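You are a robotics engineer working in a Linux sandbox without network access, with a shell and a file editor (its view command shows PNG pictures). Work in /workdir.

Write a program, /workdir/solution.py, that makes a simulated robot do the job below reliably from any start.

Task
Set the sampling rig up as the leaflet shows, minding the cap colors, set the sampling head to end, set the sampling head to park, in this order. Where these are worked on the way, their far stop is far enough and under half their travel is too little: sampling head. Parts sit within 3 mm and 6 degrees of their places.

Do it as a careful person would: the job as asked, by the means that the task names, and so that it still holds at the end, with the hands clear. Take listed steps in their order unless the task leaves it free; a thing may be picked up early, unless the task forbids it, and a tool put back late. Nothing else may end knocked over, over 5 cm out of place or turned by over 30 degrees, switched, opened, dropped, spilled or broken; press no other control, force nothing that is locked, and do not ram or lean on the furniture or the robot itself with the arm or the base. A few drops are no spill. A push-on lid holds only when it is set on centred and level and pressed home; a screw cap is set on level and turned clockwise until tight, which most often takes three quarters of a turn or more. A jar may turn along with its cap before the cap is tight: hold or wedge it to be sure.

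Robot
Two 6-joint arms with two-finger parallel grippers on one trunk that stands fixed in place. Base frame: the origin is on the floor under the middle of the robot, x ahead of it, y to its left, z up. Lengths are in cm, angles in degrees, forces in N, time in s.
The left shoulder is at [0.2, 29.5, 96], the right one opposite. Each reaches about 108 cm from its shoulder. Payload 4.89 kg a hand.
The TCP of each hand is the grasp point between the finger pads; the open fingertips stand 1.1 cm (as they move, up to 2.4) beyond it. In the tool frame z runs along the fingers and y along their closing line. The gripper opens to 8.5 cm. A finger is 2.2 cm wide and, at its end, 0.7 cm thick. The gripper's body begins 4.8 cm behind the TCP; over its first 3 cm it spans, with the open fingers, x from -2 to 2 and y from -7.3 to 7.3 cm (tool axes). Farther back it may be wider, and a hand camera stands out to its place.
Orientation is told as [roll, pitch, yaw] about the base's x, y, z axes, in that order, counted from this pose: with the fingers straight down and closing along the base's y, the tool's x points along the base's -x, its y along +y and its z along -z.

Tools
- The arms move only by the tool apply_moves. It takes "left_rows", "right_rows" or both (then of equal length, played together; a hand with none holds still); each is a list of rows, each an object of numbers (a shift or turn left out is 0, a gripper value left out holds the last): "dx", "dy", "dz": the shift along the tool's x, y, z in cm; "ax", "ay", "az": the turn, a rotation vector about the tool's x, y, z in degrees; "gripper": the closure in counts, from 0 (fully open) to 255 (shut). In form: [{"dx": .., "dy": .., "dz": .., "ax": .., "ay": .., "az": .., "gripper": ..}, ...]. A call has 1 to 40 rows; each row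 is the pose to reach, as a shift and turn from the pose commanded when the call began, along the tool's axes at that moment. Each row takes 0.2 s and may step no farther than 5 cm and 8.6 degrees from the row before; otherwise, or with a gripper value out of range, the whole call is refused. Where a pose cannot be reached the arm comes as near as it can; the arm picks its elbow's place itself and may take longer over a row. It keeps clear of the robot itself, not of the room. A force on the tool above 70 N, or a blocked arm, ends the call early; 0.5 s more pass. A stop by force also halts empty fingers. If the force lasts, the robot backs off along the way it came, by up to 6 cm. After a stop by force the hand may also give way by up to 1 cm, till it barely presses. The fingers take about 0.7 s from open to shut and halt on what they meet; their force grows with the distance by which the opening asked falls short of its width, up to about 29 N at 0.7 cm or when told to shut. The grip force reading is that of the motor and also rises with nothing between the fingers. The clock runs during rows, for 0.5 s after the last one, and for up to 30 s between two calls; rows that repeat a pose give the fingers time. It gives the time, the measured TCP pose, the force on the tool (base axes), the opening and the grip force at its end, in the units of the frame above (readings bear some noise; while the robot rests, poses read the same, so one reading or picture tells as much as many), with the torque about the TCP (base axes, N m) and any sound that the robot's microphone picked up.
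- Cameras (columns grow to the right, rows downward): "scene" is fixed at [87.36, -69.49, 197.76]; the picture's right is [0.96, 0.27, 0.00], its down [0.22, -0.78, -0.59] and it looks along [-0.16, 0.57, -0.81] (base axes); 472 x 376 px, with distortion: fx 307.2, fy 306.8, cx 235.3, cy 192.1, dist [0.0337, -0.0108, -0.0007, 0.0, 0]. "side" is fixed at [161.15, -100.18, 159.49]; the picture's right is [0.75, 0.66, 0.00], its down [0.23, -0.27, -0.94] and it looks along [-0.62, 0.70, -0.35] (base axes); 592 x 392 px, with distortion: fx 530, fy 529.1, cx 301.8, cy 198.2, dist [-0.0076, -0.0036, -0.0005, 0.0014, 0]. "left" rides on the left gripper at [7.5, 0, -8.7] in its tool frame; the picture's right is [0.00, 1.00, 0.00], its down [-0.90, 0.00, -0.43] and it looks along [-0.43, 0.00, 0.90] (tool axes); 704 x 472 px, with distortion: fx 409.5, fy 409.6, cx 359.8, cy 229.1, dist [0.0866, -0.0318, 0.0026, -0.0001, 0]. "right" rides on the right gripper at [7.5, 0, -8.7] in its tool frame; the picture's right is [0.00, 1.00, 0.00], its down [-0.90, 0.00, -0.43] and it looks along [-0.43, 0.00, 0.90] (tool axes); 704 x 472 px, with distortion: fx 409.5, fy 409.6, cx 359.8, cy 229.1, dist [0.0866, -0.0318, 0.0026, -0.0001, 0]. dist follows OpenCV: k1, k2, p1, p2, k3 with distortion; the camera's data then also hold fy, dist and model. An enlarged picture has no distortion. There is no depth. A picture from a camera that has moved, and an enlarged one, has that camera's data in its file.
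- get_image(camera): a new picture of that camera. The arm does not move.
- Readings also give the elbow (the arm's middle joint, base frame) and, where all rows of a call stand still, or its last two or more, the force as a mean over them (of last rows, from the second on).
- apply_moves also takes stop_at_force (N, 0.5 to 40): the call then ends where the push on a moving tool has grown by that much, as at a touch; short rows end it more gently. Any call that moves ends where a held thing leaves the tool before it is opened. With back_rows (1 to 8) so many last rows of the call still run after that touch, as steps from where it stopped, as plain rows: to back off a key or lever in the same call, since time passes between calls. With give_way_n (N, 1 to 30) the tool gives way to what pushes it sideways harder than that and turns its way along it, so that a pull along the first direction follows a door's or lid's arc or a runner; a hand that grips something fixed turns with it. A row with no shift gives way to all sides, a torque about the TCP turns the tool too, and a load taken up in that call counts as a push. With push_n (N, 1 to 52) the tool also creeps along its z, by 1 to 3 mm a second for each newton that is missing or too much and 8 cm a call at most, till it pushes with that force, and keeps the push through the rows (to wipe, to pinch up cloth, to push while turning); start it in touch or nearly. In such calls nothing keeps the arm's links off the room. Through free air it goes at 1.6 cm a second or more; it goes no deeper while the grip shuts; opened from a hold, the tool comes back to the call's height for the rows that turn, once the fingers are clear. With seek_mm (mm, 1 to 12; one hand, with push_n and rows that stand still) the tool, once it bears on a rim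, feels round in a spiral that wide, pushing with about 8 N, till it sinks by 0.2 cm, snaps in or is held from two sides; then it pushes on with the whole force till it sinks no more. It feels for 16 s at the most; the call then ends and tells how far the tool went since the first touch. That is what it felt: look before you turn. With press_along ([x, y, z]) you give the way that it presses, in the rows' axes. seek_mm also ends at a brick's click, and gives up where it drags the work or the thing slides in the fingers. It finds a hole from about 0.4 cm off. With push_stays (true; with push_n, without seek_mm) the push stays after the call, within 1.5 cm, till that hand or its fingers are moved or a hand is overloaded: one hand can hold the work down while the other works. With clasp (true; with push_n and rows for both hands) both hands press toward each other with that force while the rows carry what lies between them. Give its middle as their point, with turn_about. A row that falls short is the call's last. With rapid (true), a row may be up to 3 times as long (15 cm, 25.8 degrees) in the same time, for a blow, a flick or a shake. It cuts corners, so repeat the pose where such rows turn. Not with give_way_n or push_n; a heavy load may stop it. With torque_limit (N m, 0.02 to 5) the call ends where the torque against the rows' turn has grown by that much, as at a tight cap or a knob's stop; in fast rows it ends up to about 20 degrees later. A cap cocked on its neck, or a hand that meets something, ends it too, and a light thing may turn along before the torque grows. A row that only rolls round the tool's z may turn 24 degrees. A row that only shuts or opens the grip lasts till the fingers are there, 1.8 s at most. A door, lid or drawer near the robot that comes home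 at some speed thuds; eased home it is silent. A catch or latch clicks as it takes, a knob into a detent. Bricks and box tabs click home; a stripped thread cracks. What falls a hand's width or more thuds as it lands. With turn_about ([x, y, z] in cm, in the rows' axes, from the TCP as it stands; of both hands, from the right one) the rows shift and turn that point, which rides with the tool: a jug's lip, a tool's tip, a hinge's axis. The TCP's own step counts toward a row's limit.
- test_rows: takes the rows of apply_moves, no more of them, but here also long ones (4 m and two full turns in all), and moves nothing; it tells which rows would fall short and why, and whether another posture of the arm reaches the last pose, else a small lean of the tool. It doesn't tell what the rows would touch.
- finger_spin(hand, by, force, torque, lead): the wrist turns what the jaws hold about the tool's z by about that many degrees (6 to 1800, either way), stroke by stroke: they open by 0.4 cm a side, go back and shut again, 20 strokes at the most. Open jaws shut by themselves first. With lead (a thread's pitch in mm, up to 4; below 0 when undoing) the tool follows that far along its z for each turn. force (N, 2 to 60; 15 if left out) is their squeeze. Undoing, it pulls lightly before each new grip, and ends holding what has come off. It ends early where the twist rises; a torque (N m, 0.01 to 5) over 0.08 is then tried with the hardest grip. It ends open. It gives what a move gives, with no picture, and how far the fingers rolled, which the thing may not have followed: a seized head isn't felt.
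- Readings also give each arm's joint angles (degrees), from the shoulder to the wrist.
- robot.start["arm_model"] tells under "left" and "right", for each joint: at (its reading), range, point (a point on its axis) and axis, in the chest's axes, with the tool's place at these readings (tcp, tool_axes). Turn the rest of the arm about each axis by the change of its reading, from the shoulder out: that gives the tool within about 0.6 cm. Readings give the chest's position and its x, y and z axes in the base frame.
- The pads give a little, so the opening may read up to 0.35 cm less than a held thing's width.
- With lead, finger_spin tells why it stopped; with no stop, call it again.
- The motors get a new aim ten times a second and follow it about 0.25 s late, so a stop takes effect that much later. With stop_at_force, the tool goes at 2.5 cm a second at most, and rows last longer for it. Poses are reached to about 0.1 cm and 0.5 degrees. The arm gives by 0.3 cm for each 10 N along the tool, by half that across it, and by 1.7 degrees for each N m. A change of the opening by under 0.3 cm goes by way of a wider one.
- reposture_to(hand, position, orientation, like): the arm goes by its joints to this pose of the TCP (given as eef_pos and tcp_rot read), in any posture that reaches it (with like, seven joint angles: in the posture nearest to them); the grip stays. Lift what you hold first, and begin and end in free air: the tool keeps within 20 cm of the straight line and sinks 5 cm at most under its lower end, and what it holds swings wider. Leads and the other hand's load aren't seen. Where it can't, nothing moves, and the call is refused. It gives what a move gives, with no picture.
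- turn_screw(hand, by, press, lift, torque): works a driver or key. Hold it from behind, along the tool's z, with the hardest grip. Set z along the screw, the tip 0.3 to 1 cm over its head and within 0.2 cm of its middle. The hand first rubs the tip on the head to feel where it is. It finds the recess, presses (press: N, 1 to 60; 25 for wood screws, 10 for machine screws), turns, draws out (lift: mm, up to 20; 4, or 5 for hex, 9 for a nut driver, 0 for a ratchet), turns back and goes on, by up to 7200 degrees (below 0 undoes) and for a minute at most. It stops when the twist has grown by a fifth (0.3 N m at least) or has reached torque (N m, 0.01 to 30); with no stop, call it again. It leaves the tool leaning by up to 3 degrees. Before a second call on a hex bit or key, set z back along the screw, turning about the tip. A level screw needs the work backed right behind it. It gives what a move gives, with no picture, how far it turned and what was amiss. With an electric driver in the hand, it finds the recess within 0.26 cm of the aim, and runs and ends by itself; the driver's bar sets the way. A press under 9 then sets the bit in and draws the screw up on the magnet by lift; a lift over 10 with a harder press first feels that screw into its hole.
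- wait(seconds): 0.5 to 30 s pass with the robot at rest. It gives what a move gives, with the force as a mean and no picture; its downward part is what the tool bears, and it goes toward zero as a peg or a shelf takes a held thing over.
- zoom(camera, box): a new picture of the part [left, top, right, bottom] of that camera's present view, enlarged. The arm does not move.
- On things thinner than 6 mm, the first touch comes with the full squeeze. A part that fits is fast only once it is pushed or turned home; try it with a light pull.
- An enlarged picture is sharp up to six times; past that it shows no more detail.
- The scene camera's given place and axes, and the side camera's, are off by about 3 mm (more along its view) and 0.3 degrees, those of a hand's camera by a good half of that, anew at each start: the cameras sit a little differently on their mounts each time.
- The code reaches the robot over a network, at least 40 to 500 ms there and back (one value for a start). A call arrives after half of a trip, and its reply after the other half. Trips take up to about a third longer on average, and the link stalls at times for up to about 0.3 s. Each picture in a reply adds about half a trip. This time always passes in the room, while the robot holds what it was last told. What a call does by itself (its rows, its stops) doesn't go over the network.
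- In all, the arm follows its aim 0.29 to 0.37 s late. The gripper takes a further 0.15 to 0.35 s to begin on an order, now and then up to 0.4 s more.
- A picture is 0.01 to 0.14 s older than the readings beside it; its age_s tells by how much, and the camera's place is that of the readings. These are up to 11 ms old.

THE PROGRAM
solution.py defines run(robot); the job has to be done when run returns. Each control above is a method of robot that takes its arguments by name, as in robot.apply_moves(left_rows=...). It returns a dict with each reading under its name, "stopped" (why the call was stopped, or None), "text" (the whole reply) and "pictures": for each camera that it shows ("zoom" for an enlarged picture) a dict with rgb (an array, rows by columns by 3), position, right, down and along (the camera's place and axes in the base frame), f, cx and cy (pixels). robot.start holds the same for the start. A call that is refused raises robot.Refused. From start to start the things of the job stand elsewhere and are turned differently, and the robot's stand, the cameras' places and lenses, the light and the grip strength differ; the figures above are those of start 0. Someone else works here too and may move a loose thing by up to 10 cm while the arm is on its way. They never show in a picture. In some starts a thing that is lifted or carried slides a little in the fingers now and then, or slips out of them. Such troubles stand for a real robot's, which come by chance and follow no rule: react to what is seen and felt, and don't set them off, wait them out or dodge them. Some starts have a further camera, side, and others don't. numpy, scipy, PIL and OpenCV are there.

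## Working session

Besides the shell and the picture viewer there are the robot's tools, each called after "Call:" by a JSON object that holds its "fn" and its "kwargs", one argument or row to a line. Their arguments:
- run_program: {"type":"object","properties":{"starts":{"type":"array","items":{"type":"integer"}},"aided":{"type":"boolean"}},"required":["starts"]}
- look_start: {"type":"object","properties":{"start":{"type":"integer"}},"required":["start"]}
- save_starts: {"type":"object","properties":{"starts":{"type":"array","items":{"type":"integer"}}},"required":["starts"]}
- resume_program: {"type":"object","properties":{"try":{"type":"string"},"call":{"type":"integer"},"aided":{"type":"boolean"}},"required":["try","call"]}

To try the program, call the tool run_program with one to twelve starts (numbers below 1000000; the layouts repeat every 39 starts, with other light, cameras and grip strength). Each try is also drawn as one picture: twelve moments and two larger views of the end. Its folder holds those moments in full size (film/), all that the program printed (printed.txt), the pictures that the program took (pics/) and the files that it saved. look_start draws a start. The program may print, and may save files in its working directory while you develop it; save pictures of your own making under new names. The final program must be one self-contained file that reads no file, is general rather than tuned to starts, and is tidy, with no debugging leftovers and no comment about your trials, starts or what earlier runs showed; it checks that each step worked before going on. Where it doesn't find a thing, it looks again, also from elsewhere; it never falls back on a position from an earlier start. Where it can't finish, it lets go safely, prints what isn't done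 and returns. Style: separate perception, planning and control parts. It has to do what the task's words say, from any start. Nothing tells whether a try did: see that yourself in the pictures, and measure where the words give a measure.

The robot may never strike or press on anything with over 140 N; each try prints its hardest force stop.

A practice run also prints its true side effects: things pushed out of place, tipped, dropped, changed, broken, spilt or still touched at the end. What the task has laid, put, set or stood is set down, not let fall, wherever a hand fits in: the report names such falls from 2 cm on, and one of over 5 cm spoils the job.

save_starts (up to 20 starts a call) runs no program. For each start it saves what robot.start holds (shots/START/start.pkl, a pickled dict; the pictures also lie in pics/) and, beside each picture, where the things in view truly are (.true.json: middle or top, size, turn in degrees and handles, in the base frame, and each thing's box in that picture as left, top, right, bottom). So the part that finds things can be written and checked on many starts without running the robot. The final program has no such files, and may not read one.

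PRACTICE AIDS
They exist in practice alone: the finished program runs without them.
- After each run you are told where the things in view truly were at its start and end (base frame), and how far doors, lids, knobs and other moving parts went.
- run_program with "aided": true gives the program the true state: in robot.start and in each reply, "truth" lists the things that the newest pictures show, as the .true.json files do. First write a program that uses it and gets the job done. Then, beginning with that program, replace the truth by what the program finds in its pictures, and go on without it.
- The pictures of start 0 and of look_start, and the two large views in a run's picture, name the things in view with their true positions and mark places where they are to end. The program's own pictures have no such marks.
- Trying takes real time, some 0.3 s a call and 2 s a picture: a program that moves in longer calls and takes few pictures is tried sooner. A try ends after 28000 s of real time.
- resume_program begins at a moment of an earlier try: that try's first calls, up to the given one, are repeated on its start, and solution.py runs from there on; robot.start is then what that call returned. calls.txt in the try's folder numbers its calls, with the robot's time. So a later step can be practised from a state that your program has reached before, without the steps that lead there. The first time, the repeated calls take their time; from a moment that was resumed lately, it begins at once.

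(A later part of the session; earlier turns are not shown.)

```bash
cd /workdir; ps aux | grep python | head; tail -3 data/train2.txt; cat data/p1.txt | cut -c1-260 | head -80; wc -l src/*.py dev/*.py
```

```text
agent     3938  0.0  0.0   4320  2632 ?        S    18:39   0:00 grep python
1000 255 0.2123
1500 388 0.2071
2000 516 0.2066
0 bloR15/15:1 bluR0/0:0 redR0/0:0 whiR0/0:0 greR0/0:0 yelR15/15:1 creR15/15:0 oraR14/15:0 rinR45/45:1 rinR30/30:1 syrR45/45:4 | slide ('l', 30, np.float64(32.9)) 16 s
1 bloL0/0:0 bluL0/0:0 redR0/0:0 whiR0/0:0 greR0/0:0 yelR0/0:0 creR15/15:0 oraR0/0:0 rinR2/88:11 rinL30/30:1 syrL45/45:4 | slide ('l', 15, np.float64(32.9)) 18 s
2 bloL15/15:1 bluR0/0:0 redR0/0:0 whiR0/0:0 greR0/0:0 yelR0/0:0 **FAIL orange cup** creR0/0:0 rinR2/88:8 rinR15/15:0 syrR15/15:2 | slide ('l', 30, np.float64(32.9)) 11 s
3 bloR15/15:1 bluR0/0:0 redR0/0:0 whiR0/0:0 greR15/15:1 yelR0/0:0 creR15/15:0 oraR0/0:0 rinR45/45:1 rinR30/30:1 syrR45/45:4 | slide ('l', 30, np.float64(32.9)) 13 s
4 bloL15/15:1 ora~L0/0:14 greL15/75:7 bluL0/0:0 redL0/0:0 whiL0/0:0 yelL0/0:0 creL0/0:0 oraL0/0:0 rin~L2/88:16 rinL0/0:0 rinL0/0:0 syrL15/15:2 | slide ('l', 0, np.float64(32.9)) 28 s
5 bloL15/15:1 bluR0/0:0 redR0/0:0 whiR0/0:0 greR0/0:0 yelR15/15:1**NOROUTE** creR15/15:0 oraR15/15:0 rinL30/30:1 rinL30/30:1 syrL45/45:4 | slide ('l', 15, np.float64(32.9)) 18 s
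6 bloL15/15:1 bluR15/15:1 redR0/0:0 whiR0/0:0 greL0/0:0 yelR0/0:0 creR15/15:0 oraR24/30:1 rinL30/30:1 rinL30/30:1 syrL45/45:5 | slide ('l', 30, np.float64(32.9)) 13 s
7 bloL15/15:1 red~R2/88:15 bluL18/45:2 redL0/0:0 whiR0/0:0 greR0/0:0 yelR0/0:0 creR15/15:0 oraR15/15:0 rinL45/45:2 rinL30/30:1 syrR45/45:4 | slide ('l', 30, np.float64(32.9)) 11 s
8 bloR0/0:0 **FAIL blue vial** redR0/0:0 whiL0/0:0 greR0/0:0 yelR0/0:0 creR0/0:0 oraR14/0:0 rinR30/30:1 rinR30/30:1 syrR30/30:3 | slide ('l', 30, np.float64(32.9)) 10 s
9 bloL0/0:1 bluR0/0:0 redL0/0:0 whiR0/0:0 greR0/0:0 yelL0/0:0 creR15/15:0 oraR15/15:0 rinL0/0:0 rinL30/30:1 syrL45/45:4 | slide ('l', 15, np.float64(32.9)) 13 s
10 bloR3/0:1 bluL0/0:0 redR0/0:0 whiR0/0:0 greR0/0:0 yelR0/0:0 creR15/15:0 oraL14/0:0 rinR45/45:2 rinL0/0:0 syrR45/45:4 | slide ('l', 30, np.float64(32.9)) 12 s
11 bloL15/15:1 bluR0/0:1 redR0/0:0 whiR0/0:0 greR0/0:0 yelR0/0:0 creR15/15:0 oraR2/15:1 rinL45/45:2 rinL30/30:1 syrR45/45:4 | slide ('l', 30, np.float64(32.9)) 13 s
12 bloL15/15:1 bluR0/0:0 redR0/0:0 whiR15/15:1 greR0/0:0 yelR0/0:0 creR15/15:0 oraR15/15:0 rinL30/30:1 rinR45/45:1 syrL45/45:4 | slide ('l', 15, np.float64(32.9)) 15 s
13 bloL15/15:1 bluR0/0:0 redL0/0:0 whiR0/0:0 greR0/0:0 yelL0/0:0 creL0/0:0 oraR6/15:0 rinL30/30:1 rinL30/30:1 syrL30/30:3 | slide ('l', 15, np.float64(32.9)) 16 s
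   169 src/a_geometry.py
   209 src/b_shapes.py
   136 src/c_views.py
   225 src/d_rig.py
   252 src/e_parts.py
   176 src/f_routes.py
   356 src/g_moves.py
   159 src/h_arm.py
   229 src/i_scout.py
   136 src/j_handler.py
    93 src/k_job.py
   622 src/z_weights.py
    10 dev/build.py
   144 dev/collect.py
    13 dev/data.py
    49 dev/fitstage.py
    61 dev/gt.py
    55 dev/label.py
    45 dev/lib0.py
    13 dev/ov.py
    34 dev/p1.py
     8 dev/pack.py
    29 dev/plot.py
    20 dev/prep.py
    22 dev/rect.py
    16 dev/show.py
   104 dev/spy.py
    15 dev/t1.py
    14 dev/t2.py
    20 dev/t3.py
    17 dev/t4.py
    27 dev/t5.py
    11 dev/t6.py
    20 dev/t7.py
    11 dev/t8.py
    27 dev/tilted.py
   162 dev/train.py
  3709 total
```

```bash
cd /workdir; cat src/a_geometry.py src/b_shapes.py
```

```text
import base64
import itertools
import lzma
from dataclasses import dataclass, field
from functools import cache, cached_property, reduce

import cv2
import numpy as np
from scipy import ndimage
from scipy.spatial.transform import Rotation, Slerp

# =====================================================================================
# Geometry (cm, degrees; a pose is a 4 x 4 matrix)
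# =====================================================================================

UP = np.array([0.0, 0.0, 1.0])
TOOL_DOWN = np.diag([-1.0, 1.0, -1.0])
OTHER = {"left": "right", "right": "left"}


def unit(v):
    v = np.asarray(v, float)
    return v / np.maximum(np.linalg.norm(v, axis=-1, keepdims=True), 1e-12)


def dot(a, b):
    return np.einsum("...i,...i", a, b)


def turn(rotvec):
    return Rotation.from_rotvec(np.array(rotvec, float), degrees=True).as_matrix()


def turn_of(R):
    return Rotation.from_matrix(np.array(R, float)).as_rotvec(degrees=True)


def heading(azimuth):
    a = np.radians(azimuth)
    return np.stack([np.cos(a), np.sin(a), 0 * a], axis=-1)


def azimuth_of(v):
    return np.degrees(np.arctan2(v[..., 1], v[..., 0]))


def angle_between(a, b):
    return np.degrees(np.arccos(np.clip(dot(unit(a), unit(b)), -1, 1)))


def pose(p=(0, 0, 0), R=None):
    p, R = np.asarray(p, float), np.eye(3) if R is None else np.asarray(R, float)
    T = np.zeros(np.broadcast_shapes(p.shape[:-1], R.shape[:-2]) + (4, 4))
    T[..., :3, :3], T[..., :3, 3], T[..., 3, 3] = R, p, 1.0
    return T


def inverse(T):
    Rt = np.swapaxes(T[..., :3, :3], -1, -2)
    return pose(-(Rt @ T[..., :3, 3:])[..., 0], Rt)


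def apply(T, points):
    """Points (n, 3) or one point, carried by a pose or by each of many poses."""
    points = np.asarray(points, float)
    if points.ndim == 1:
        return T[..., :3, :3] @ points + T[..., :3, 3]
    return points @ np.swapaxes(T[..., :3, :3], -1, -2) + T[..., None, :3, 3]


def shifted(T, by):
    return pose(T[..., :3, 3] + by, T[..., :3, :3])


def nudged(T, step):
    """The pose shifted by step[:3] and turned by step[3:], both in its own axes."""
    return T @ pose(step[:3], turn(step[3:]))


def frame_along(p, z, x_hint=(1.0, 0.0, 0.0)):
    z = unit(z)
    y = np.cross(z, x_hint)
    y = unit(y if np.linalg.norm(y) > 1e-3 else np.cross(z, [0.0, 1.0, 0.0]))
    return pose(p, np.stack([np.cross(y, z), y, z], axis=-1))


def signed_angle(a, b, axis):
    return np.degrees(np.arctan2(dot(np.cross(a, b), axis), dot(a, b) - dot(a, axis) * dot(b, axis)))


def wrap(angle, middle=0.0):
    return (angle - middle + 180.0) % 360.0 - 180.0 + middle


class Kinematics:
    """Closed-form kinematics of one arm, in the elbow and wrist posture that it starts in."""

    def __init__(self, start, side):
        model = start["arm_model"][side]
        joints = [i for i, (low, high) in enumerate(model["range"]) if high > low]
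        chest = pose(start["chest position"], np.array(start["chest axes"], float).T)
        points = apply(chest, np.array(model["point"], float)[joints])
        axes = unit(np.array(model["axis"], float)[joints] @ chest[:3, :3].T)
        tool = chest @ pose(model["tcp"], np.array(model["tool_axes"], float).T)
        self.joints = joints
        self.at = np.array(model["at"], float)[joints]
        self.range = np.array(model["range"], float)[joints]
        self.base = np.array([points[0, 0], points[0, 1], points[1, 2]])
        self.hand = dot(tool[:3, 3] - points[4], tool[:3, 2])
        wrist = tool[:3, 3] - self.hand * tool[:3, 2]
        across = np.cross(UP, unit(np.cross(axes[1], UP)))
        across *= np.sign(dot(np.cross(across, UP), wrist - self.base))
        self.offset = dot(wrist - self.base, across)
        self.link_offsets = dot(points[1:4] - self.base, across)
        flat = points[1:4] - np.outer(self.link_offsets, across)
        self.upper, self.fore = np.linalg.norm(np.diff(flat, axis=0), axis=1)
        stub = np.cross(tool[:3, 2], across)
        self.stub = dot(wrist - flat[2], unit(stub))
        self.signs = np.sign([axes[0, 2], *dot(axes[1:4], across), dot(axes[4], stub), dot(axes[5], tool[:3, 2])])
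        self.zero = self._solve(tool)[0]

    def _solve(self, T):
        z = T[..., :3, 2]
        wrist = T[..., :3, 3] - self.hand * z
        d = wrist - self.base
        pan = azimuth_of(d) - np.degrees(np.arcsin(np.clip(self.offset / np.hypot(d[..., 0], d[..., 1]), -1, 1)))
        out, across = heading(pan), heading(pan + 90)
        stub = unit(np.cross(z, across))
        knuckle = wrist - self.stub * stub
        r, h = dot(knuckle - self.base, out), knuckle[..., 2] - self.base[2]
        span = np.hypot(r, h)
        bend = np.arccos(np.clip((span**2 - self.upper**2 - self.fore**2) / (2 * self.upper * self.fore), -1, 1))
        lift = np.arctan2(r, h) - np.arctan2(self.fore * np.sin(bend), self.upper + self.fore * np.cos(bend))
        pitch = signed_angle(UP, stub, across) - np.degrees(lift + bend)
        raw = np.stack([pan, np.degrees(lift), np.degrees(bend), pitch,
                        signed_angle(across, z, stub), signed_angle(stub, T[..., :3, 0], z)], axis=-1)
        elbow = self.base + self.upper * (np.sin(lift)[..., None] * out + np.cos(lift)[..., None] * UP)
        forearm_end = knuckle - (self.offset - self.link_offsets[2]) * across
        chain = np.stack([self.base + self.link_offsets[0] * across, elbow + self.link_offsets[0] * across,
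                          elbow + self.link_offsets[2] * across, forearm_end, knuckle, wrist,
                          T[..., :3, 3] - 14.0 * z], axis=-2)
        return raw, chain, np.minimum(self.upper + self.fore - span - 0.7, np.hypot(d[..., 0], d[..., 1]) - 24)

    def solve(self, T):
        """Joint angles, points along the links, and the room left to the arm's limits (< 0: out of reach)."""
        raw, chain, spare = self._solve(T)
        q = wrap(self.at + self.signs * (raw - self.zero), self.range.mean(axis=1))
        to_limit = np.minimum(q - self.range[:, 0], self.range[:, 1] - q)
        to_limit[..., 2] = self.range[2, 1] - q[..., 2]
        to_singular = 90 - np.abs(np.abs(raw[..., 4]) - 90)
        room = np.minimum(spare, np.minimum(to_limit.min(axis=-1) - 4, to_singular - 17) / 4)
        return q, chain, room

    def forward(self, q):
        pan, lift, bend, pitch, swing, roll = np.moveaxis(self.zero + self.signs * (np.asarray(q) - self.at), -1, 0)
        out, across = heading(pan), heading(pan + 90)

        def slope(angle):
            return np.sin(np.radians(angle))[..., None] * out + np.cos(np.radians(angle))[..., None] * UP

        def swung(v, axis, angle):
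            return np.cos(np.radians(angle))[..., None] * v + np.sin(np.radians(angle))[..., None] * np.cross(axis, v)

        stub = slope(lift + bend + pitch)
        z = swung(across, stub, swing)
        x = swung(stub, z, roll)
        p = (self.base + self.offset * across + self.upper * slope(lift) + self.fore * slope(lift + bend)
             + self.stub * stub + self.hand * z)
        return pose(p, np.stack([x, np.cross(z, x), z], axis=-1))
from a_geometry import *  # build: drop

# =====================================================================================
# Shapes of the hand, the rig and the parts
# =====================================================================================


@dataclass
class Solid:
    """A box or an upright cylinder, with its half sizes, about the origin of pose T."""
    name: str
    T: np.ndarray
    half: np.ndarray
    round: bool = False

    def carried(self, T, name=None):
        return Solid(name or self.name, T @ self.T, self.half, self.round)

    def distance(self, points):
        """How far points are from the surface (< 0 inside)."""
        x, y, z = np.tensordot(self.T[:3, :3].T, points - self.T[:3, 3], (1, -1))
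        if self.round:
            over = np.sqrt(x * x + y * y) - self.half[0], np.abs(z) - self.half[2]
        else:
            over = np.abs(x) - self.half[0], np.abs(y) - self.half[1], np.abs(z) - self.half[2]
        return np.sqrt(sum(np.maximum(d, 0) ** 2 for d in over)) + np.minimum(reduce(np.maximum, over), 0)

    def entry(self, eye, rays):
        """How far each ray from the eye goes before it enters the solid; infinity where it misses."""
        start, rays = (eye - self.T[:3, 3]) @ self.T[:3, :3], rays @ self.T[:3, :3] + 1e-12
        near, far = (-start - np.sign(rays) * self.half) / rays, (-start + np.sign(rays) * self.half) / rays
        enter, leave = near.max(axis=-1), far.min(axis=-1)
        if self.round:
            a, b = dot(rays[..., :2], rays[..., :2]), rays[..., :2] @ start[:2]
            square = b * b - a * (start[:2] @ start[:2] - self.half[0] ** 2)
            root = np.sqrt(np.maximum(square, 0))
            enter = np.where(square > 0, np.maximum(near[..., 2], (-b - root) / a), np.inf)
            leave = np.minimum(far[..., 2], (-b + root) / a)
        return np.where((enter < leave) & (leave > 0), enter, np.inf)

    def corners(self):
        """Points whose convex hull is the solid."""
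        if self.round:
            return apply(self.T, np.vstack([circle(self.half[0], z) for z in (-self.half[2], self.half[2])]))
        return apply(self.T, np.array(list(itertools.product(*zip(-self.half, self.half)))))


def circle(radius, z, centre=(0.0, 0.0), count=32):
    return heading(np.arange(count) * 360.0 / count) * radius + [centre[0], centre[1], z]


def box(name, x, y, z):
    spans = np.array([x, y, z], float)
    return Solid(name, pose(spans.mean(axis=1)), np.ptp(spans, axis=1) / 2)


def cylinder(name, radius, z, centre=(0.0, 0.0)):
    return Solid(name, pose([*centre, np.mean(z)]), np.array([radius, radius, np.ptp(z) / 2]), True)


# --- The hand, in tool axes ---

FULL_GAP, PAD_HALF = 8.5, 1.1
CAMERA_MOUNT = pose([7.5, 0.0, -8.73], turn([0, -25.45, 0]) @ turn([0, 0, 90]))


def fingertip(gap):
    """How far the fingertips stand beyond the TCP at this opening."""
    return np.sqrt(5.75**2 - (gap / 2 - 0.57) ** 2) - 3.3


def beads(start, end, radius, spacing):
    count = int(np.ceil(np.linalg.norm(np.subtract(end, start)) / spacing)) + 1
    return np.column_stack([np.linspace(start, end, count), np.full(count, radius)])


def lattice(x, y, z, radius=0.0):
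    return np.array([(*p, radius) for p in itertools.product(x, y, z)])


def finger_balls(gap):
    """Both fingers with their links, as rows of x, y, z, radius."""
    h, tip = gap / 2, fingertip(gap)
    crank = np.radians(46 * (1 - gap / FULL_GAP))
    knuckle = (3.06 + 3.15 * np.cos(crank) + 0.61 * np.sin(crank), -8.35 + 3.15 * np.sin(crank) - 0.61 * np.cos(crank))
    one = np.vstack(
        [lattice(np.linspace(-PAD_HALF, PAD_HALF, 5), [h, h + 0.72], tip - np.array([0, 0.6, 1.2, 2.0, 2.9, 3.75])),
         lattice([-0.8, 0, 0.8], [h + 1.4], tip - np.array([0.6, 1.3, 2.1, 2.9, 3.6])),
         lattice([-0.8, 0, 0.8], [h + 0.9, h + 1.8], [tip - 4.4], 0.65)]
        + [beads((x, h + 2.75, tip - 5.0), (x, *knuckle), 0.68, 0.9) for x in (-0.5, 0.5)]
        + [beads((x, h + 0.9, tip - 5.2), (x, 1.3, -7.7), 0.65, 1.0) for x in (-1.35, 1.35)])
    return np.vstack([one, one * [1, -1, 1, 1]])


def pad_balls(gap):
    return lattice(np.linspace(-PAD_HALF, PAD_HALF, 3), [-gap / 2, gap / 2], fingertip(gap) - np.array([0, 0.9, 1.8, 2.8]))


HAND_BODY = np.vstack([
    beads((0, -0.8, -6.7), (0, 0.8, -6.7), 2.0, 0.8), beads((0, -2.6, -8.5), (0, 2.6, -8.5), 2.0, 1.3),
    np.column_stack([circle(3.0, -10.7, count=12), np.full(12, 0.9)]), beads((0, 0, -12.3), (0, 0, -19), 4.0, 2.3),
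    lattice([-4.9, -3.7], [-1.0, 1.0], [-8.9, -10.3, -11.7], 0.9),
    beads((3.7, 0, -12.5), (7, 0, -11), 0.8, 1.2), lattice([8.15], [-0.5, 0.5], [-10.1], 2.2)])
LINK_RADII = (7.0, 6.5, 5.8, 5.5, 5.5, 4.5)


def link_balls(chain):
    """Balls along the arm's links, for the chains of Kinematics.solve."""
    out = []
    for k, (radius, count) in enumerate(zip(LINK_RADII, (8, 3, 9, 4, 4, 3))):
        share = np.linspace(0.15 if k == 0 else 0, 1.3 if k in (3, 4) else 1, count)[:, None]
        centres = chain[..., k, None, :] * (1 - share) + chain[..., k + 1, None, :] * share
        out.append(np.concatenate([centres, np.full(centres.shape[:-1] + (1,), radius)], axis=-1))
    return np.concatenate(out, axis=-2)


ROBOT_SOLIDS = [cylinder("robot", 4, (70, 150), (-3, 0)), box("robot", (-12, 8), (-14, 14), (148, 170)),
                box("robot", (-12, 17), (-54, 54), (60, 81))]

# --- The stage: origin in the middle of the plate's top, x toward the gantry, y toward PARK ---

BENCH_HEIGHT, PLATE_HEIGHT = 90.7, 1.4
BLOCK_SEAT = (-4.0, -11.8)
CUP_SEATS = {"wash": (-4.0, 5.0), "waste": (-4.0, 0.2)}
LABELS = {"park": (3.5, 16.2), "end": (3.5, -16.2)}
RING_RADIUS, RING_HEIGHT, STOP_HEIGHT = 2.05, 0.92, 0.88
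RINGS = [cylinder("ring", RING_RADIUS, (0, RING_HEIGHT), seat) for seat in CUP_SEATS.values()]
STOPS = [solid.carried(pose([*BLOCK_SEAT, 0], turn([0, 0, half_turn])))
         for half_turn in (0, 180)
         for solid in (box("stop", (2.07, 2.75), (5.2, 6.8), (0, STOP_HEIGHT)),
                       box("stop", (2.07, 2.75), (-6.8, -5.2), (0, STOP_HEIGHT)),
                       box("stop", (-1.2, 1.2), (7.57, 8.25), (0, STOP_HEIGHT)))]
LABEL_HALF = (1.0, 2.5)
PLATE = box("plate", (-10, 10), (-23, 23), (-PLATE_HEIGHT, 0))
GANTRY = [box("gantry", (6.6, 9.1), (-22.5, 22.5), (13.6, 16.2))] + [
    solid for s in (-1, 1) for solid in (box("gantry", (7, 9.1), (20.4 * s, 22.6 * s), (0, 16.2)),
                                         box("gantry", (5.2, 10), (19.8 * s, 23 * s), (0, 0.7)))]

# --- The head: origin in the middle of its top, axes as the stage's ---

HEAD_PARK, HEAD_TRAVEL, HEAD_HEIGHT = 16.2, 32.4, 16.0
HEAD_BODY = box("head", (-5.45, 5.0), (-4.7, 4.7), (-3.0, 0))
KNOB = cylinder("knob", 1.0, (1.4, 3.7), (8.0, 0))
HEAD_SOLIDS = [HEAD_BODY, box("head", (5.0, 10.5), (-2.9, 2.9), (-2.6, 0.6)), KNOB]
POCKETS = ((1.25, 2.8), (1.25, -2.8))
POCKET_DEPTH = 2.5
SYRINGE_HOLE = (-4.0, 0.0)

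# --- The parts board: origin under its middle on the bench, y toward the stage ---

BOARD = box("board", (-10, 10), (-11.5, 11.5), (0, 0.6))
SLEEVE = cylinder("sleeve", 1.1, (0.6, 10.6), (6.6, -8.8))
BOARD_RACKS = [box("rack", (-3.05, 0), (-6.6, 10.8), (0.6, 1.9)), box("rack", (4.45, 8.7), (1.25, 10.7), (0.6, 1.9)),
               cylinder("rack", 1.95, (0.6, 1.2), (6.6, -2.4)), cylinder("rack", 1.95, (0.6, 1.2), (-6.6, -8.9))]
BENCH = box("bench", (-15, 90), (-40, 125), (-30, 0))
APPARATUS = [box("apparatus", (22, 90), (5, 125), (0, 14)), box("apparatus", (27, 90), (55, 125), (0, 120))]
PLUG = box("plug", (12.8, 15), (-15, -10.5), (0, 0.65))

# --- The leaflet: origin in the middle of its foot, x up the page, y to its left, z out of it ---

LEAFLET_BY_BOARD = pose([-6.8, 83.2, 0], turn([0, -60, 0]))
LEAFLET_SOLIDS = [box("leaflet", (0, 30.6), (-21.2, 21.2), (-0.6, 0)),
                  box("leaflet", (0, 26), (-21.2, 21.2), (-12, 0))]


# --- The parts: origin in the middle of the foot, z up ---


@dataclass
class Kind:
    """grip_heights: where the pads may end, best first.

    sections: the part's convex pieces and its openings (flat discs), each named by its class in the label maps.
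    """
    name: str
    height: float
    width: float
    grip_heights: tuple
    sections: list

    @property
    def middle(self):
        return self.height / 2 * UP


CAP_COLOURS = ("red", "yellow", "green", "blue", "white")
WELL_PITCH, WELL_DEPTH = 2.9, 2.0
WELLS = [(0.0, WELL_PITCH * k) for k in (2, 1, 0, -1, -2)]
HUB_HEIGHT = 9.8
KINDS = {kind.name: kind for kind in (
    [Kind(f"{colour} vial", 4.7, 1.5, (2.45, 3.0, 1.4),
          [cylinder(f"{colour} cap", 0.74, (3.6, 4.7)), cylinder("vial body", 0.72, (0.04, 3.6))])
     for colour in CAP_COLOURS]
    + [Kind(f"{colour} cup", 4.2, 3.2, (1.5, 2.3, 0.7),
            [cylinder(f"{colour} cup", 1.6, (0.08, 4.2)), cylinder("mouth", 1.29, (4.2, 4.21))])
       for colour in ("cream", "orange")]
    + [Kind("rinse vial", 6.2, 2.8, (3.1, 4.1, 1.8),
            [cylinder("black cap", 1.38, (4.9, 6.2)), cylinder("rinse body", 1.36, (0.05, 4.9))]),
       Kind("block", 2.6, 4.0, (0.6, 1.1, 1.6),
            [box("block", (-2, 2), (-7.5, 7.5), (0, 2.6))] + [cylinder("well", 0.9, (2.6, 2.61), well) for well in WELLS]),
       Kind("syringe", 12.7, 2.2, (10.15,),
            [cylinder("hub", 1.1, (HUB_HEIGHT, 11.4)), cylinder("plunger", 0.58, (12.4, 12.7)),
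             cylinder("barrel", 0.5, (3.9, HUB_HEIGHT)), cylinder("needle", 0.1, (0, 3.9))])])}
UNSURVEYED = Kind("whatever stands on and around the board", 0, 0, (), [
    box("parts", (-15, 20), (-24, 14), (0, 7)), box("parts", (-15, -9), (14, 45), (0, 6.5)), cylinder("parts", 1.2, (0, 14), (6.6, -8.8))])
KNOB_KIND, KNOB_FOOT = Kind("knob", 2.3, 2.0, (0.2, 0.8), []), pose([8.0, 0, 1.4])
CLASSES = (["nothing"] + [f"{colour} cap" for colour in CAP_COLOURS]
           + ["vial body", "black cap", "rinse body", "cream cup", "orange cup", "mouth", "block", "well",
              "hub", "plunger", "barrel", "needle", "plug"])
```

```bash
cd /workdir; cat src/c_views.py src/d_rig.py
```

```text
from b_shapes import *  # build: drop

# =====================================================================================
# Perception: pictures, and fitting solids to their outlines
# =====================================================================================


class View:
    """An undistorted picture with the pose of its camera (x right, y down, z along)."""

    def __init__(self, picture, camera, gap=FULL_GAP):
        self.camera = camera
        self.f, self.centre = float(picture["f"]), np.array([picture["cx"], picture["cy"]], float) - 0.5
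        self.rgb = np.ascontiguousarray(picture["rgb"])
        if np.any(picture.get("dist", 0)):
            def matrix(fx, fy):
                return np.array([[fx, 0, self.centre[0]], [0, fy, self.centre[1]], [0, 0, 1]])
            dist, lens = np.array(picture["dist"], float), matrix(self.f, picture.get("fy", self.f))
            self.f *= max(1.0, 1.0 + dist[0] + dist[1])
            maps = cv2.initUndistortRectifyMap(lens, dist, None, matrix(self.f, self.f), self.rgb.shape[1::-1], cv2.CV_32FC1)
            self.rgb = cv2.remap(self.rgb, *maps, cv2.INTER_CUBIC, borderMode=cv2.BORDER_REPLICATE)
        axes = np.stack([picture["right"], picture["down"], picture["along"]], axis=1)
        self.reported = pose(picture["position"], Rotation.from_matrix(axes).as_matrix())
        self.T = self.reported
        self.size = np.array(self.rgb.shape[1::-1])
        self.gap = gap

    @property
    def eye(self):
        return self.T[:3, 3]

    def project(self, points, T=None):
        T = self.T if T is None else T
        local = (np.asarray(points, float) - T[:3, 3]) @ T[:3, :3]
        return self.centre + self.f * local[..., :2] / np.maximum(local[..., 2:], 0.5)

    def rays(self, uv):
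        xy = (np.asarray(uv, float) - self.centre) / self.f
        return unit(np.concatenate([xy, np.ones_like(xy[..., :1])], axis=-1) @ self.T[:3, :3].T)

    def scale_at(self, point):
        """Pixels to the cm."""
        return self.f / max(dot(point - self.eye, self.T[:3, 2]), 0.5)

    def inside(self, uv, margin=2):
        return np.all((uv >= margin) & (uv <= self.size - 1 - margin), axis=-1)

    @cached_property
    def fingers(self):
        """The pixels that the hand's own fingers cover."""
        mask = np.zeros(self.rgb.shape[:2], np.uint8)
        balls = finger_balls(self.gap)
        balls = balls[balls[:, 2] > -6.5]
        surface = (balls[:, None, :3] + balls[:, None, 3:] * np.vstack([np.eye(3), -np.eye(3)])).reshape(2, -1, 3)
        for finger in self.project(apply(self.reported @ inverse(CAMERA_MOUNT), surface)):
            cv2.fillConvexPoly(mask, cv2.convexHull(np.round(finger).astype(np.int32)), 1)
        return mask > 0

    def rectified(self, T, x, y):
        """The picture laid on the plane z = 0 of pose T, on the grid x (rows) by y (columns), and where it is seen."""
        grid = np.stack(np.broadcast_arrays(x[:, None], y[None, :], 0.0), axis=-1)
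        uv = self.project(grid @ T[:3, :3].T + T[:3, 3]).astype(np.float32)
        return cv2.remap(self.rgb, uv[..., 0], uv[..., 1], cv2.INTER_LINEAR), self.inside(uv)


def sample(image, uv):
    uv = np.asarray(uv, float)
    return ndimage.map_coordinates(image, [uv[..., 1], uv[..., 0]], order=1, mode="nearest")


def pick(image, uv):
    column, row = np.moveaxis(np.clip(np.round(uv), 0, np.array(image.shape[1::-1]) - 1).astype(int), -1, 0)
    return image[row, column]


def outline(view, corners, T, spacing=2.5):
    """Points (in the solid's own axes) along the outline of a convex solid, and their outward normals in the picture."""
    uv = view.project(apply(T, corners))
    order = cv2.convexHull(uv.astype(np.float32), clockwise=False, returnPoints=False)[:, 0]
    order = np.append(order, order[0])
    steps = np.diff(uv[order], axis=0)
    run = np.concatenate([[0.0], np.cumsum(np.linalg.norm(steps, axis=1))])
    at = (np.arange(np.clip(int(run[-1] / spacing), 8, 160)) + 0.5)
    at *= run[-1] / len(at)
    side = np.clip(np.searchsorted(run, at) - 1, 0, len(steps) - 1)
    share = ((at - run[side]) / np.maximum(np.diff(run)[side], 1e-9))[:, None]
    points = corners[order[side]] * (1 - share) + corners[order[side + 1]] * share
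    return points, unit(steps[side][:, ::-1] * [1, -1])


def find_edges(image, uv, normals, reach):
    """Where the image falls most steeply going outward: the offset (pixels) and the height of that step."""
    along = np.arange(-np.ceil(reach) - 2, np.ceil(reach) + 2.1, 0.5)
    profile = sample(image, uv[:, None] + along[:, None] * normals[:, None])
    fall = -ndimage.gaussian_filter1d(profile, 1.6, axis=1, order=1)
    nearness = np.exp(-0.5 * (along / (1.5 * reach)) ** 2)
    best = 4 + np.argmax((fall * nearness)[:, 4:-4], axis=1)
    rows = np.arange(len(uv))
    before, peak, after = (fall[rows, best + k] for k in (-1, 0, 1))
    fraction = np.clip(0.5 * (before - after) / np.minimum(before - 2 * peak + after, -1e-9), -1, 1)
    return along[best] + 0.5 * fraction, profile[rows, best - 4] - profile[rows, best + 4]


@dataclass
class Marks:
    """Outline points of a solid, with the lines in one picture on which they were found."""
    view: View
    points: np.ndarray
    normals: np.ndarray
    found: np.ndarray
    sought: int

    def misfit(self, T, camera=None):
        return dot(self.view.project(apply(T, self.points), camera) - self.found, self.normals)


def mark_edges(view, image, points, normals, T, reach, least_step):
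    uv = view.project(apply(T, points))
    offset, step = find_edges(image, uv, normals, reach)
    seen = view.inside(uv, reach + 2)
    keep = seen & (step > least_step)
    return Marks(view, points[keep], normals[keep], (uv + offset[:, None] * normals)[keep], int(seen.sum()))


def robust_solve(misfit, count, prior, width=1.0):
    """Least squares that sets outliers aside. prior(x) gives further residuals that are always believed."""
    x = np.zeros(count)
    for _ in range(6):
        r, p = misfit(x), prior(x)
        columns = [x + 1e-3 * e for e in np.eye(count)]
        J = np.stack([misfit(c) - r for c in columns], axis=1) / 1e-3
        P = np.stack([prior(c) - p for c in columns], axis=1) / 1e-3
        w = 1 / (1 + (r / width) ** 2)
        information = J.T @ (w[:, None] * J) + P.T @ P + 1e-6 * np.eye(count)
        x = x - np.linalg.solve(information, J.T @ (w * r) + P.T @ p)
    return x, information
from c_views import *  # build: drop

# =====================================================================================
# Perception: the stage, its head, the parts board and the leaflet
# =====================================================================================

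MAP_STEP = 0.25
MAP_X, MAP_Y = np.arange(10, 115, MAP_STEP), np.arange(-95, 115, MAP_STEP)


def tints(rgb):
    """How red, green and blue each pixel is, whatever its brightness."""
    r, g, b = np.moveaxis(rgb.astype(np.float32), -1, 0)
    total = r + g + b + 30
    return (r - np.maximum(g, b)) / total, (g - np.maximum(r, b)) / total, (b - r) / total


def on_map(layer, points):
    return sample(layer, (points[..., 1::-1] - [MAP_Y[0], MAP_X[0]]) / MAP_STEP)


def map_peaks(layer, count, apart, least):
    peaks = np.argwhere((layer == ndimage.maximum_filter(layer, int(apart / MAP_STEP))) & (layer > least))
    peaks = peaks[np.argsort(-layer[tuple(peaks.T)])[:count]]
    return np.column_stack([MAP_X[peaks[:, 0]], MAP_Y[peaks[:, 1]], np.zeros(len(peaks))])


def level_step(T, step):
    """The pose shifted by step[:3] and turned about the vertical by step[3]."""
    return nudged(T, [*step[:3], 0, 0, step[3]])


def stage_features():
    """The corners of each dark thing on the white plate. The stops are bevelled toward the block."""
    labels = [np.array([(x + a * LABEL_HALF[0], y + b * LABEL_HALF[1], 0) for a in (-1, 1) for b in (-1, 1)])
              for x, y in LABELS.values()]
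    stops = []
    for stop in STOPS:
        corners = stop.corners()
        thin = int(np.argmin(stop.half[:2]))
        outward = np.eye(3)[thin] * np.sign(stop.T[thin, 3] - BLOCK_SEAT[thin])
        bevelled = (dot(corners - stop.T[:3, 3], outward) < 0) & (corners[:, 2] > 0.1)
        stops.append(np.vstack([corners[~bevelled], corners[bevelled] + 0.25 * outward, corners[bevelled] - 0.25 * UP]))
    return labels + [ring.corners() for ring in RINGS] + stops


def stage_maps(views):
    """Plan views of the bench: the best evidence from any picture for red, green, dark marks and bare white."""
    maps = np.zeros((4, len(MAP_X), len(MAP_Y)), np.float32)
    for view in views:
        plan, seen = view.rectified(pose((BENCH_HEIGHT + PLATE_HEIGHT) * UP), MAP_X, MAP_Y)
        red, green, blue = tints(cv2.GaussianBlur(plan, (0, 0), 2.0))
        light = plan.min(axis=-1).astype(np.float32)
        ground = cv2.morphologyEx(light, cv2.MORPH_CLOSE, np.ones((9, 9)))
        white = np.clip(ground / np.percentile(light[seen], 97) * 3 - 1.2, 0, 1) if seen.any() else 0 * light
        dark = 1 - light / (ground + 1)
        bare = white * np.clip(1 - 5 * cv2.blur(dark, (5, 5)), 0, 1) * np.clip(2 - np.abs(blue) / 0.06, 0, 1)
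        maps = np.maximum(maps, seen * np.clip([red / 0.2, green / 0.08, 1.6 * dark * white, bare], 0, 1.5))
    return maps


def find_stage(views):
    """The stage's pose, guessed from its labels, rings and stops and then fitted; None if it is not seen."""
    red, green, dark, bare = stage_maps(views)
    marks = np.vstack([circle(1.85, 0, seat, 12) for seat in CUP_SEATS.values()] + [[s.T[:3, 3]] * 3 for s in STOPS])
    blank = np.vstack([lattice([-0.2, 6.5], np.arange(-20, 21, 4.0), [0]), lattice([-4], [-16, -12, -8, 10, 14, 18], [0])])
    turns = turn(np.arange(0, 360, 1.0)[:, None] * UP)
    guesses = []
    for label, layer in (("end", red), ("park", green)):
        for spot in map_peaks(cv2.GaussianBlur(layer, (0, 0), 3.0), 40, 3.0, 0.3):
            T = pose(spot - turns @ [*LABELS[label], 0] + (BENCH_HEIGHT + PLATE_HEIGHT) * UP, turns)
            score = 2 * on_map(dark, apply(T, marks)).mean(axis=-1) + 2 * on_map(bare, apply(T, blank[:, :3])).mean(axis=-1)
            for name, tint in (("end", red), ("park", green)):
                spots = apply(T, np.array([[*LABELS[name], 0]]) + np.outer([-1.6, 0, 1.6, -4.5, 4.5], [0, 1, 0]))
                values = np.minimum(on_map(tint, spots), 1)
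                score += values[:, :3].mean(axis=-1) - 0.5 * values[:, 3:].mean(axis=-1)
            guesses.append((score.max(), T[np.argmax(score)]))
    fits = [fit_stage(views, T, (1.0, 0.6, 0.35)) for _, T in sorted(guesses, key=lambda g: -g[0])[:3]]
    best = max(fits, key=lambda fit: fit.features, default=None)
    return best.T if best and best.features >= 6 else None


@dataclass
class StageFit:
    T: np.ndarray
    features: int
    mounts: dict


def fit_stage(views, T, reaches, mounts=None):
    """Fits the stage to the edges of its features. With mounts, the hand cameras' mounting errors are fitted too."""
    features, sides = stage_features(), list(mounts or {})
    images = [-view.rgb.min(axis=-1).astype(np.float32) / np.percentile(view.rgb, 90) for view in views]
    errors = np.array([mounts[side] for side in sides]).reshape(-1, 6)

    def cameras(change):
        offsets = {side: nudged(np.eye(4), error) for side, error in zip(sides, errors + change.reshape(-1, 6))}
        return {id(view): view.reported @ offsets[view.camera] if view.camera in offsets else view.T for view in views}

    def misfit(x):
        moved, placed = level_step(T, x), cameras(x[5:])
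        return np.concatenate([m.misfit(moved, placed[id(m.view)]) for m in marks]) + x[4]

    def prior(x):
        height = T[2, 3] + x[2] - BENCH_HEIGHT - PLATE_HEIGHT
        return np.concatenate([x[:5] * [0.5, 0.5, 0.5, 0.5, 10], [5 * height], 20 * (errors.ravel() + x[5:])])

    for reach in reaches:
        marks = []
        for view, image in zip(views, images):
            for corners in features:
                if view.inside(view.project(apply(T, corners)), 6).all():
                    pixels = max(2.0, reach * view.scale_at(apply(T, corners[0])))
                    found = mark_edges(view, image, *outline(view, corners, T, 3.0), T, pixels, 0.2)
                    if len(found.points) > 0.6 * found.sought:
                        marks.append(found)
        if not marks:
            return StageFit(T, 0, mounts)
        x, _ = robust_solve(misfit, 5 + errors.size, prior, max(0.7, 2 * reach))
        placed = cameras(x[5:])
        for view in views:
            view.T = placed[id(view)]
        T, errors = level_step(T, x), errors + x[5:].reshape(-1, 6)
    matched = sum(np.sum(np.abs(m.misfit(T)) < 1.0) > 0.6 * m.sought for m in marks)
    return StageFit(T, int(matched), dict(zip(sides, errors)))


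def find_board(views, stage):
    """The pose of the blue parts board; None if it is not seen."""
    total, count = np.zeros((2, len(MAP_X), len(MAP_Y)), np.float32)
    for view in views:
        plan, seen = view.rectified(pose((BENCH_HEIGHT + 0.6) * UP), MAP_X, MAP_Y)
        total += seen * np.clip(tints(plan)[2] / 0.1, -1, 1)
        count += seen
    blue = cv2.GaussianBlur(total / np.maximum(count, 1), (0, 0), 2.0)
    rim = [outline_of_box(BOARD.half[:2] + grow) for grow in (-1.0, 1.0)]
    guesses = []
    for spot in map_peaks(cv2.blur(blue, (72, 72)), 6, 12.0, 0.1):
        shifts = lattice(*[np.arange(-6, 6.1, 0.5)] * 2, [BENCH_HEIGHT])[:, :3]
        T = pose(spot + shifts[:, None], turn(np.arange(0, 180, 2.0)[:, None] * UP)).reshape(-1, 4, 4)
        score = on_map(blue, apply(T, rim[0])).mean(axis=-1) - on_map(blue, apply(T, rim[1])).mean(axis=-1)
        guesses.append((score.max(), T[np.argmax(score)]))
    score, T = max(guesses, key=lambda g: g[0], default=(0, None))
    if score < 0.7:
        return None
    if apply(inverse(T), stage[:3, 3])[1] < 0:
        T = level_step(T, [0, 0, 0, 180])
    return fit_board(views, shifted(T, (stage[2, 3] - PLATE_HEIGHT - T[2, 3]) * UP), (0.9, 0.5, 0.3))


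def outline_of_box(half, count=8):
    along = np.linspace(-0.9, 0.9, count)
    return np.array([(*(np.array(p) * half), 0) for s in (-1, 1) for t in along for p in ((s, t), (t, s))])


def fit_board(views, T, reaches):
    images = [tints(view.rgb)[2] for view in views]
    for reach in reaches:
        marks = [mark_edges(view, image, *outline(view, BOARD.corners(), T, 4.0), T,
                            max(2.0, reach * view.scale_at(T[:3, 3])), 0.12) for view, image in zip(views, images)]
        x, _ = robust_solve(lambda x: np.concatenate([m.misfit(level_step(T, [*x[:2], 0, x[2]])) for m in marks]),
                            3, lambda x: x)
        T = level_step(T, [*x[:2], 0, x[2]])
    return T


def fit_head(views, stage):
    """How far the head is from PARK, by its red knob; None if the knob is not seen."""
    images = [np.clip(tints(view.rgb)[0] / 0.25, 0, 1) for view in views]

    def head(travel):
        return stage @ pose([0, HEAD_PARK, HEAD_HEIGHT]) @ pose(np.multiply.outer(travel, [0, -1, 0]))

    travels = np.arange(-1, HEAD_TRAVEL + 1, 0.1)
    probes = apply(head(travels), circle(0.7, 3.2, KNOB.T[:2, 3], 8))
    redness = sum((sample(image, view.project(probes)) * view.inside(view.project(probes))).mean(axis=1)
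                  for view, image in zip(views, images))
    travel = travels[np.argmax(ndimage.gaussian_filter1d(redness, 3))]
    for reach in (0.5, 0.25):
        marks = [mark_edges(view, image, *outline(view, KNOB.corners(), head(travel)), head(travel),
                            reach * view.scale_at(head(travel)[:3, 3]), 0.4) for view, image in zip(views, images)]
        if sum(len(m.points) for m in marks) < max(0.5 * sum(m.sought for m in marks), 20):
            return None
        travel += robust_solve(lambda x: np.concatenate([m.misfit(head(travel + x[0])) + x[1] for m in marks]),
                               2, lambda x: x)[0][0]
    return travel


@dataclass
class Panel:
    """A leaflet panel in which a row of red arrows leads coloured things to their places, PARK side first.

    pitch: from one arrow to the next (down, right); rise: from an arrowhead up to its thing's colour.
    """
    middle: tuple
    pitch: tuple
    rise: float
    colours: dict


VIAL_PANEL = Panel((19.0, -5.0, 0.0), (0.21, 1.17), 2.7, {
    "red": (0.09, -0.05, -0.04), "yellow": (0.07, 0.02, -0.09), "green": (-0.04, 0.05, -0.01),
    "blue": (-0.05, -0.03, 0.08), "white": (0.0, 0.0, 0.0)})
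CUP_PANEL = Panel((19.0, -14.5, 0.0), (0.36, 2.12), 1.8, {"cream": (0.04, 0.02, -0.06), "orange": (0.2, -0.04, -0.16)})


def read_panel(view, leaflet, panel):
    """The colours of a panel's things from left to right; None if they cannot be made out."""
    step, names = 0.04, list(panel.colours)
    page, _ = view.rectified(leaflet, panel.middle[0] - np.arange(-7, 6, step), panel.middle[1] - np.arange(-7, 7, step))
    page = page / np.percentile(page.reshape(-1, 3), 85, axis=0).astype(np.float32)
    red = cv2.GaussianBlur(page[..., 0] - 3 * page[..., 1] + 2 * page[..., 1:].min(axis=-1), (0, 0), 0.12 / step)
    red -= cv2.blur(red, (int(1.1 / step), 1))
    matches = []
    for size, slant in itertools.product(np.arange(0.82, 1.19, 0.03), (-0.06, 0, 0.06)):
        offsets = np.outer(np.arange(len(names)), np.add(panel.pitch, [slant, 0])) * size / step
        arrows = np.min([np.roll(red, -np.round(offset).astype(int), axis=(0, 1)) for offset in offsets], axis=0)
        first = np.unravel_index(np.argmax(arrows), arrows.shape)
        matches.append((arrows.max(), first + offsets - [size * panel.rise / step, 0]))
    strength, things = max(matches, key=lambda match: match[0])
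    ink = cv2.blur(page * np.maximum(1 - page.min(axis=-1, keepdims=True), 0) ** 3, (int(0.4 / step),) * 2)
    shades = pick(ink, things[:, ::-1])
    shades = shades / (shades.sum(axis=1, keepdims=True) + 1e-9) - 1 / 3
    likest = np.linalg.norm(shades[:, None] - np.array(list(panel.colours.values())), axis=-1).argmin(axis=1)
    return [names[k] for k in likest] if strength > 0.1 and len(set(likest)) == len(names) else None
```

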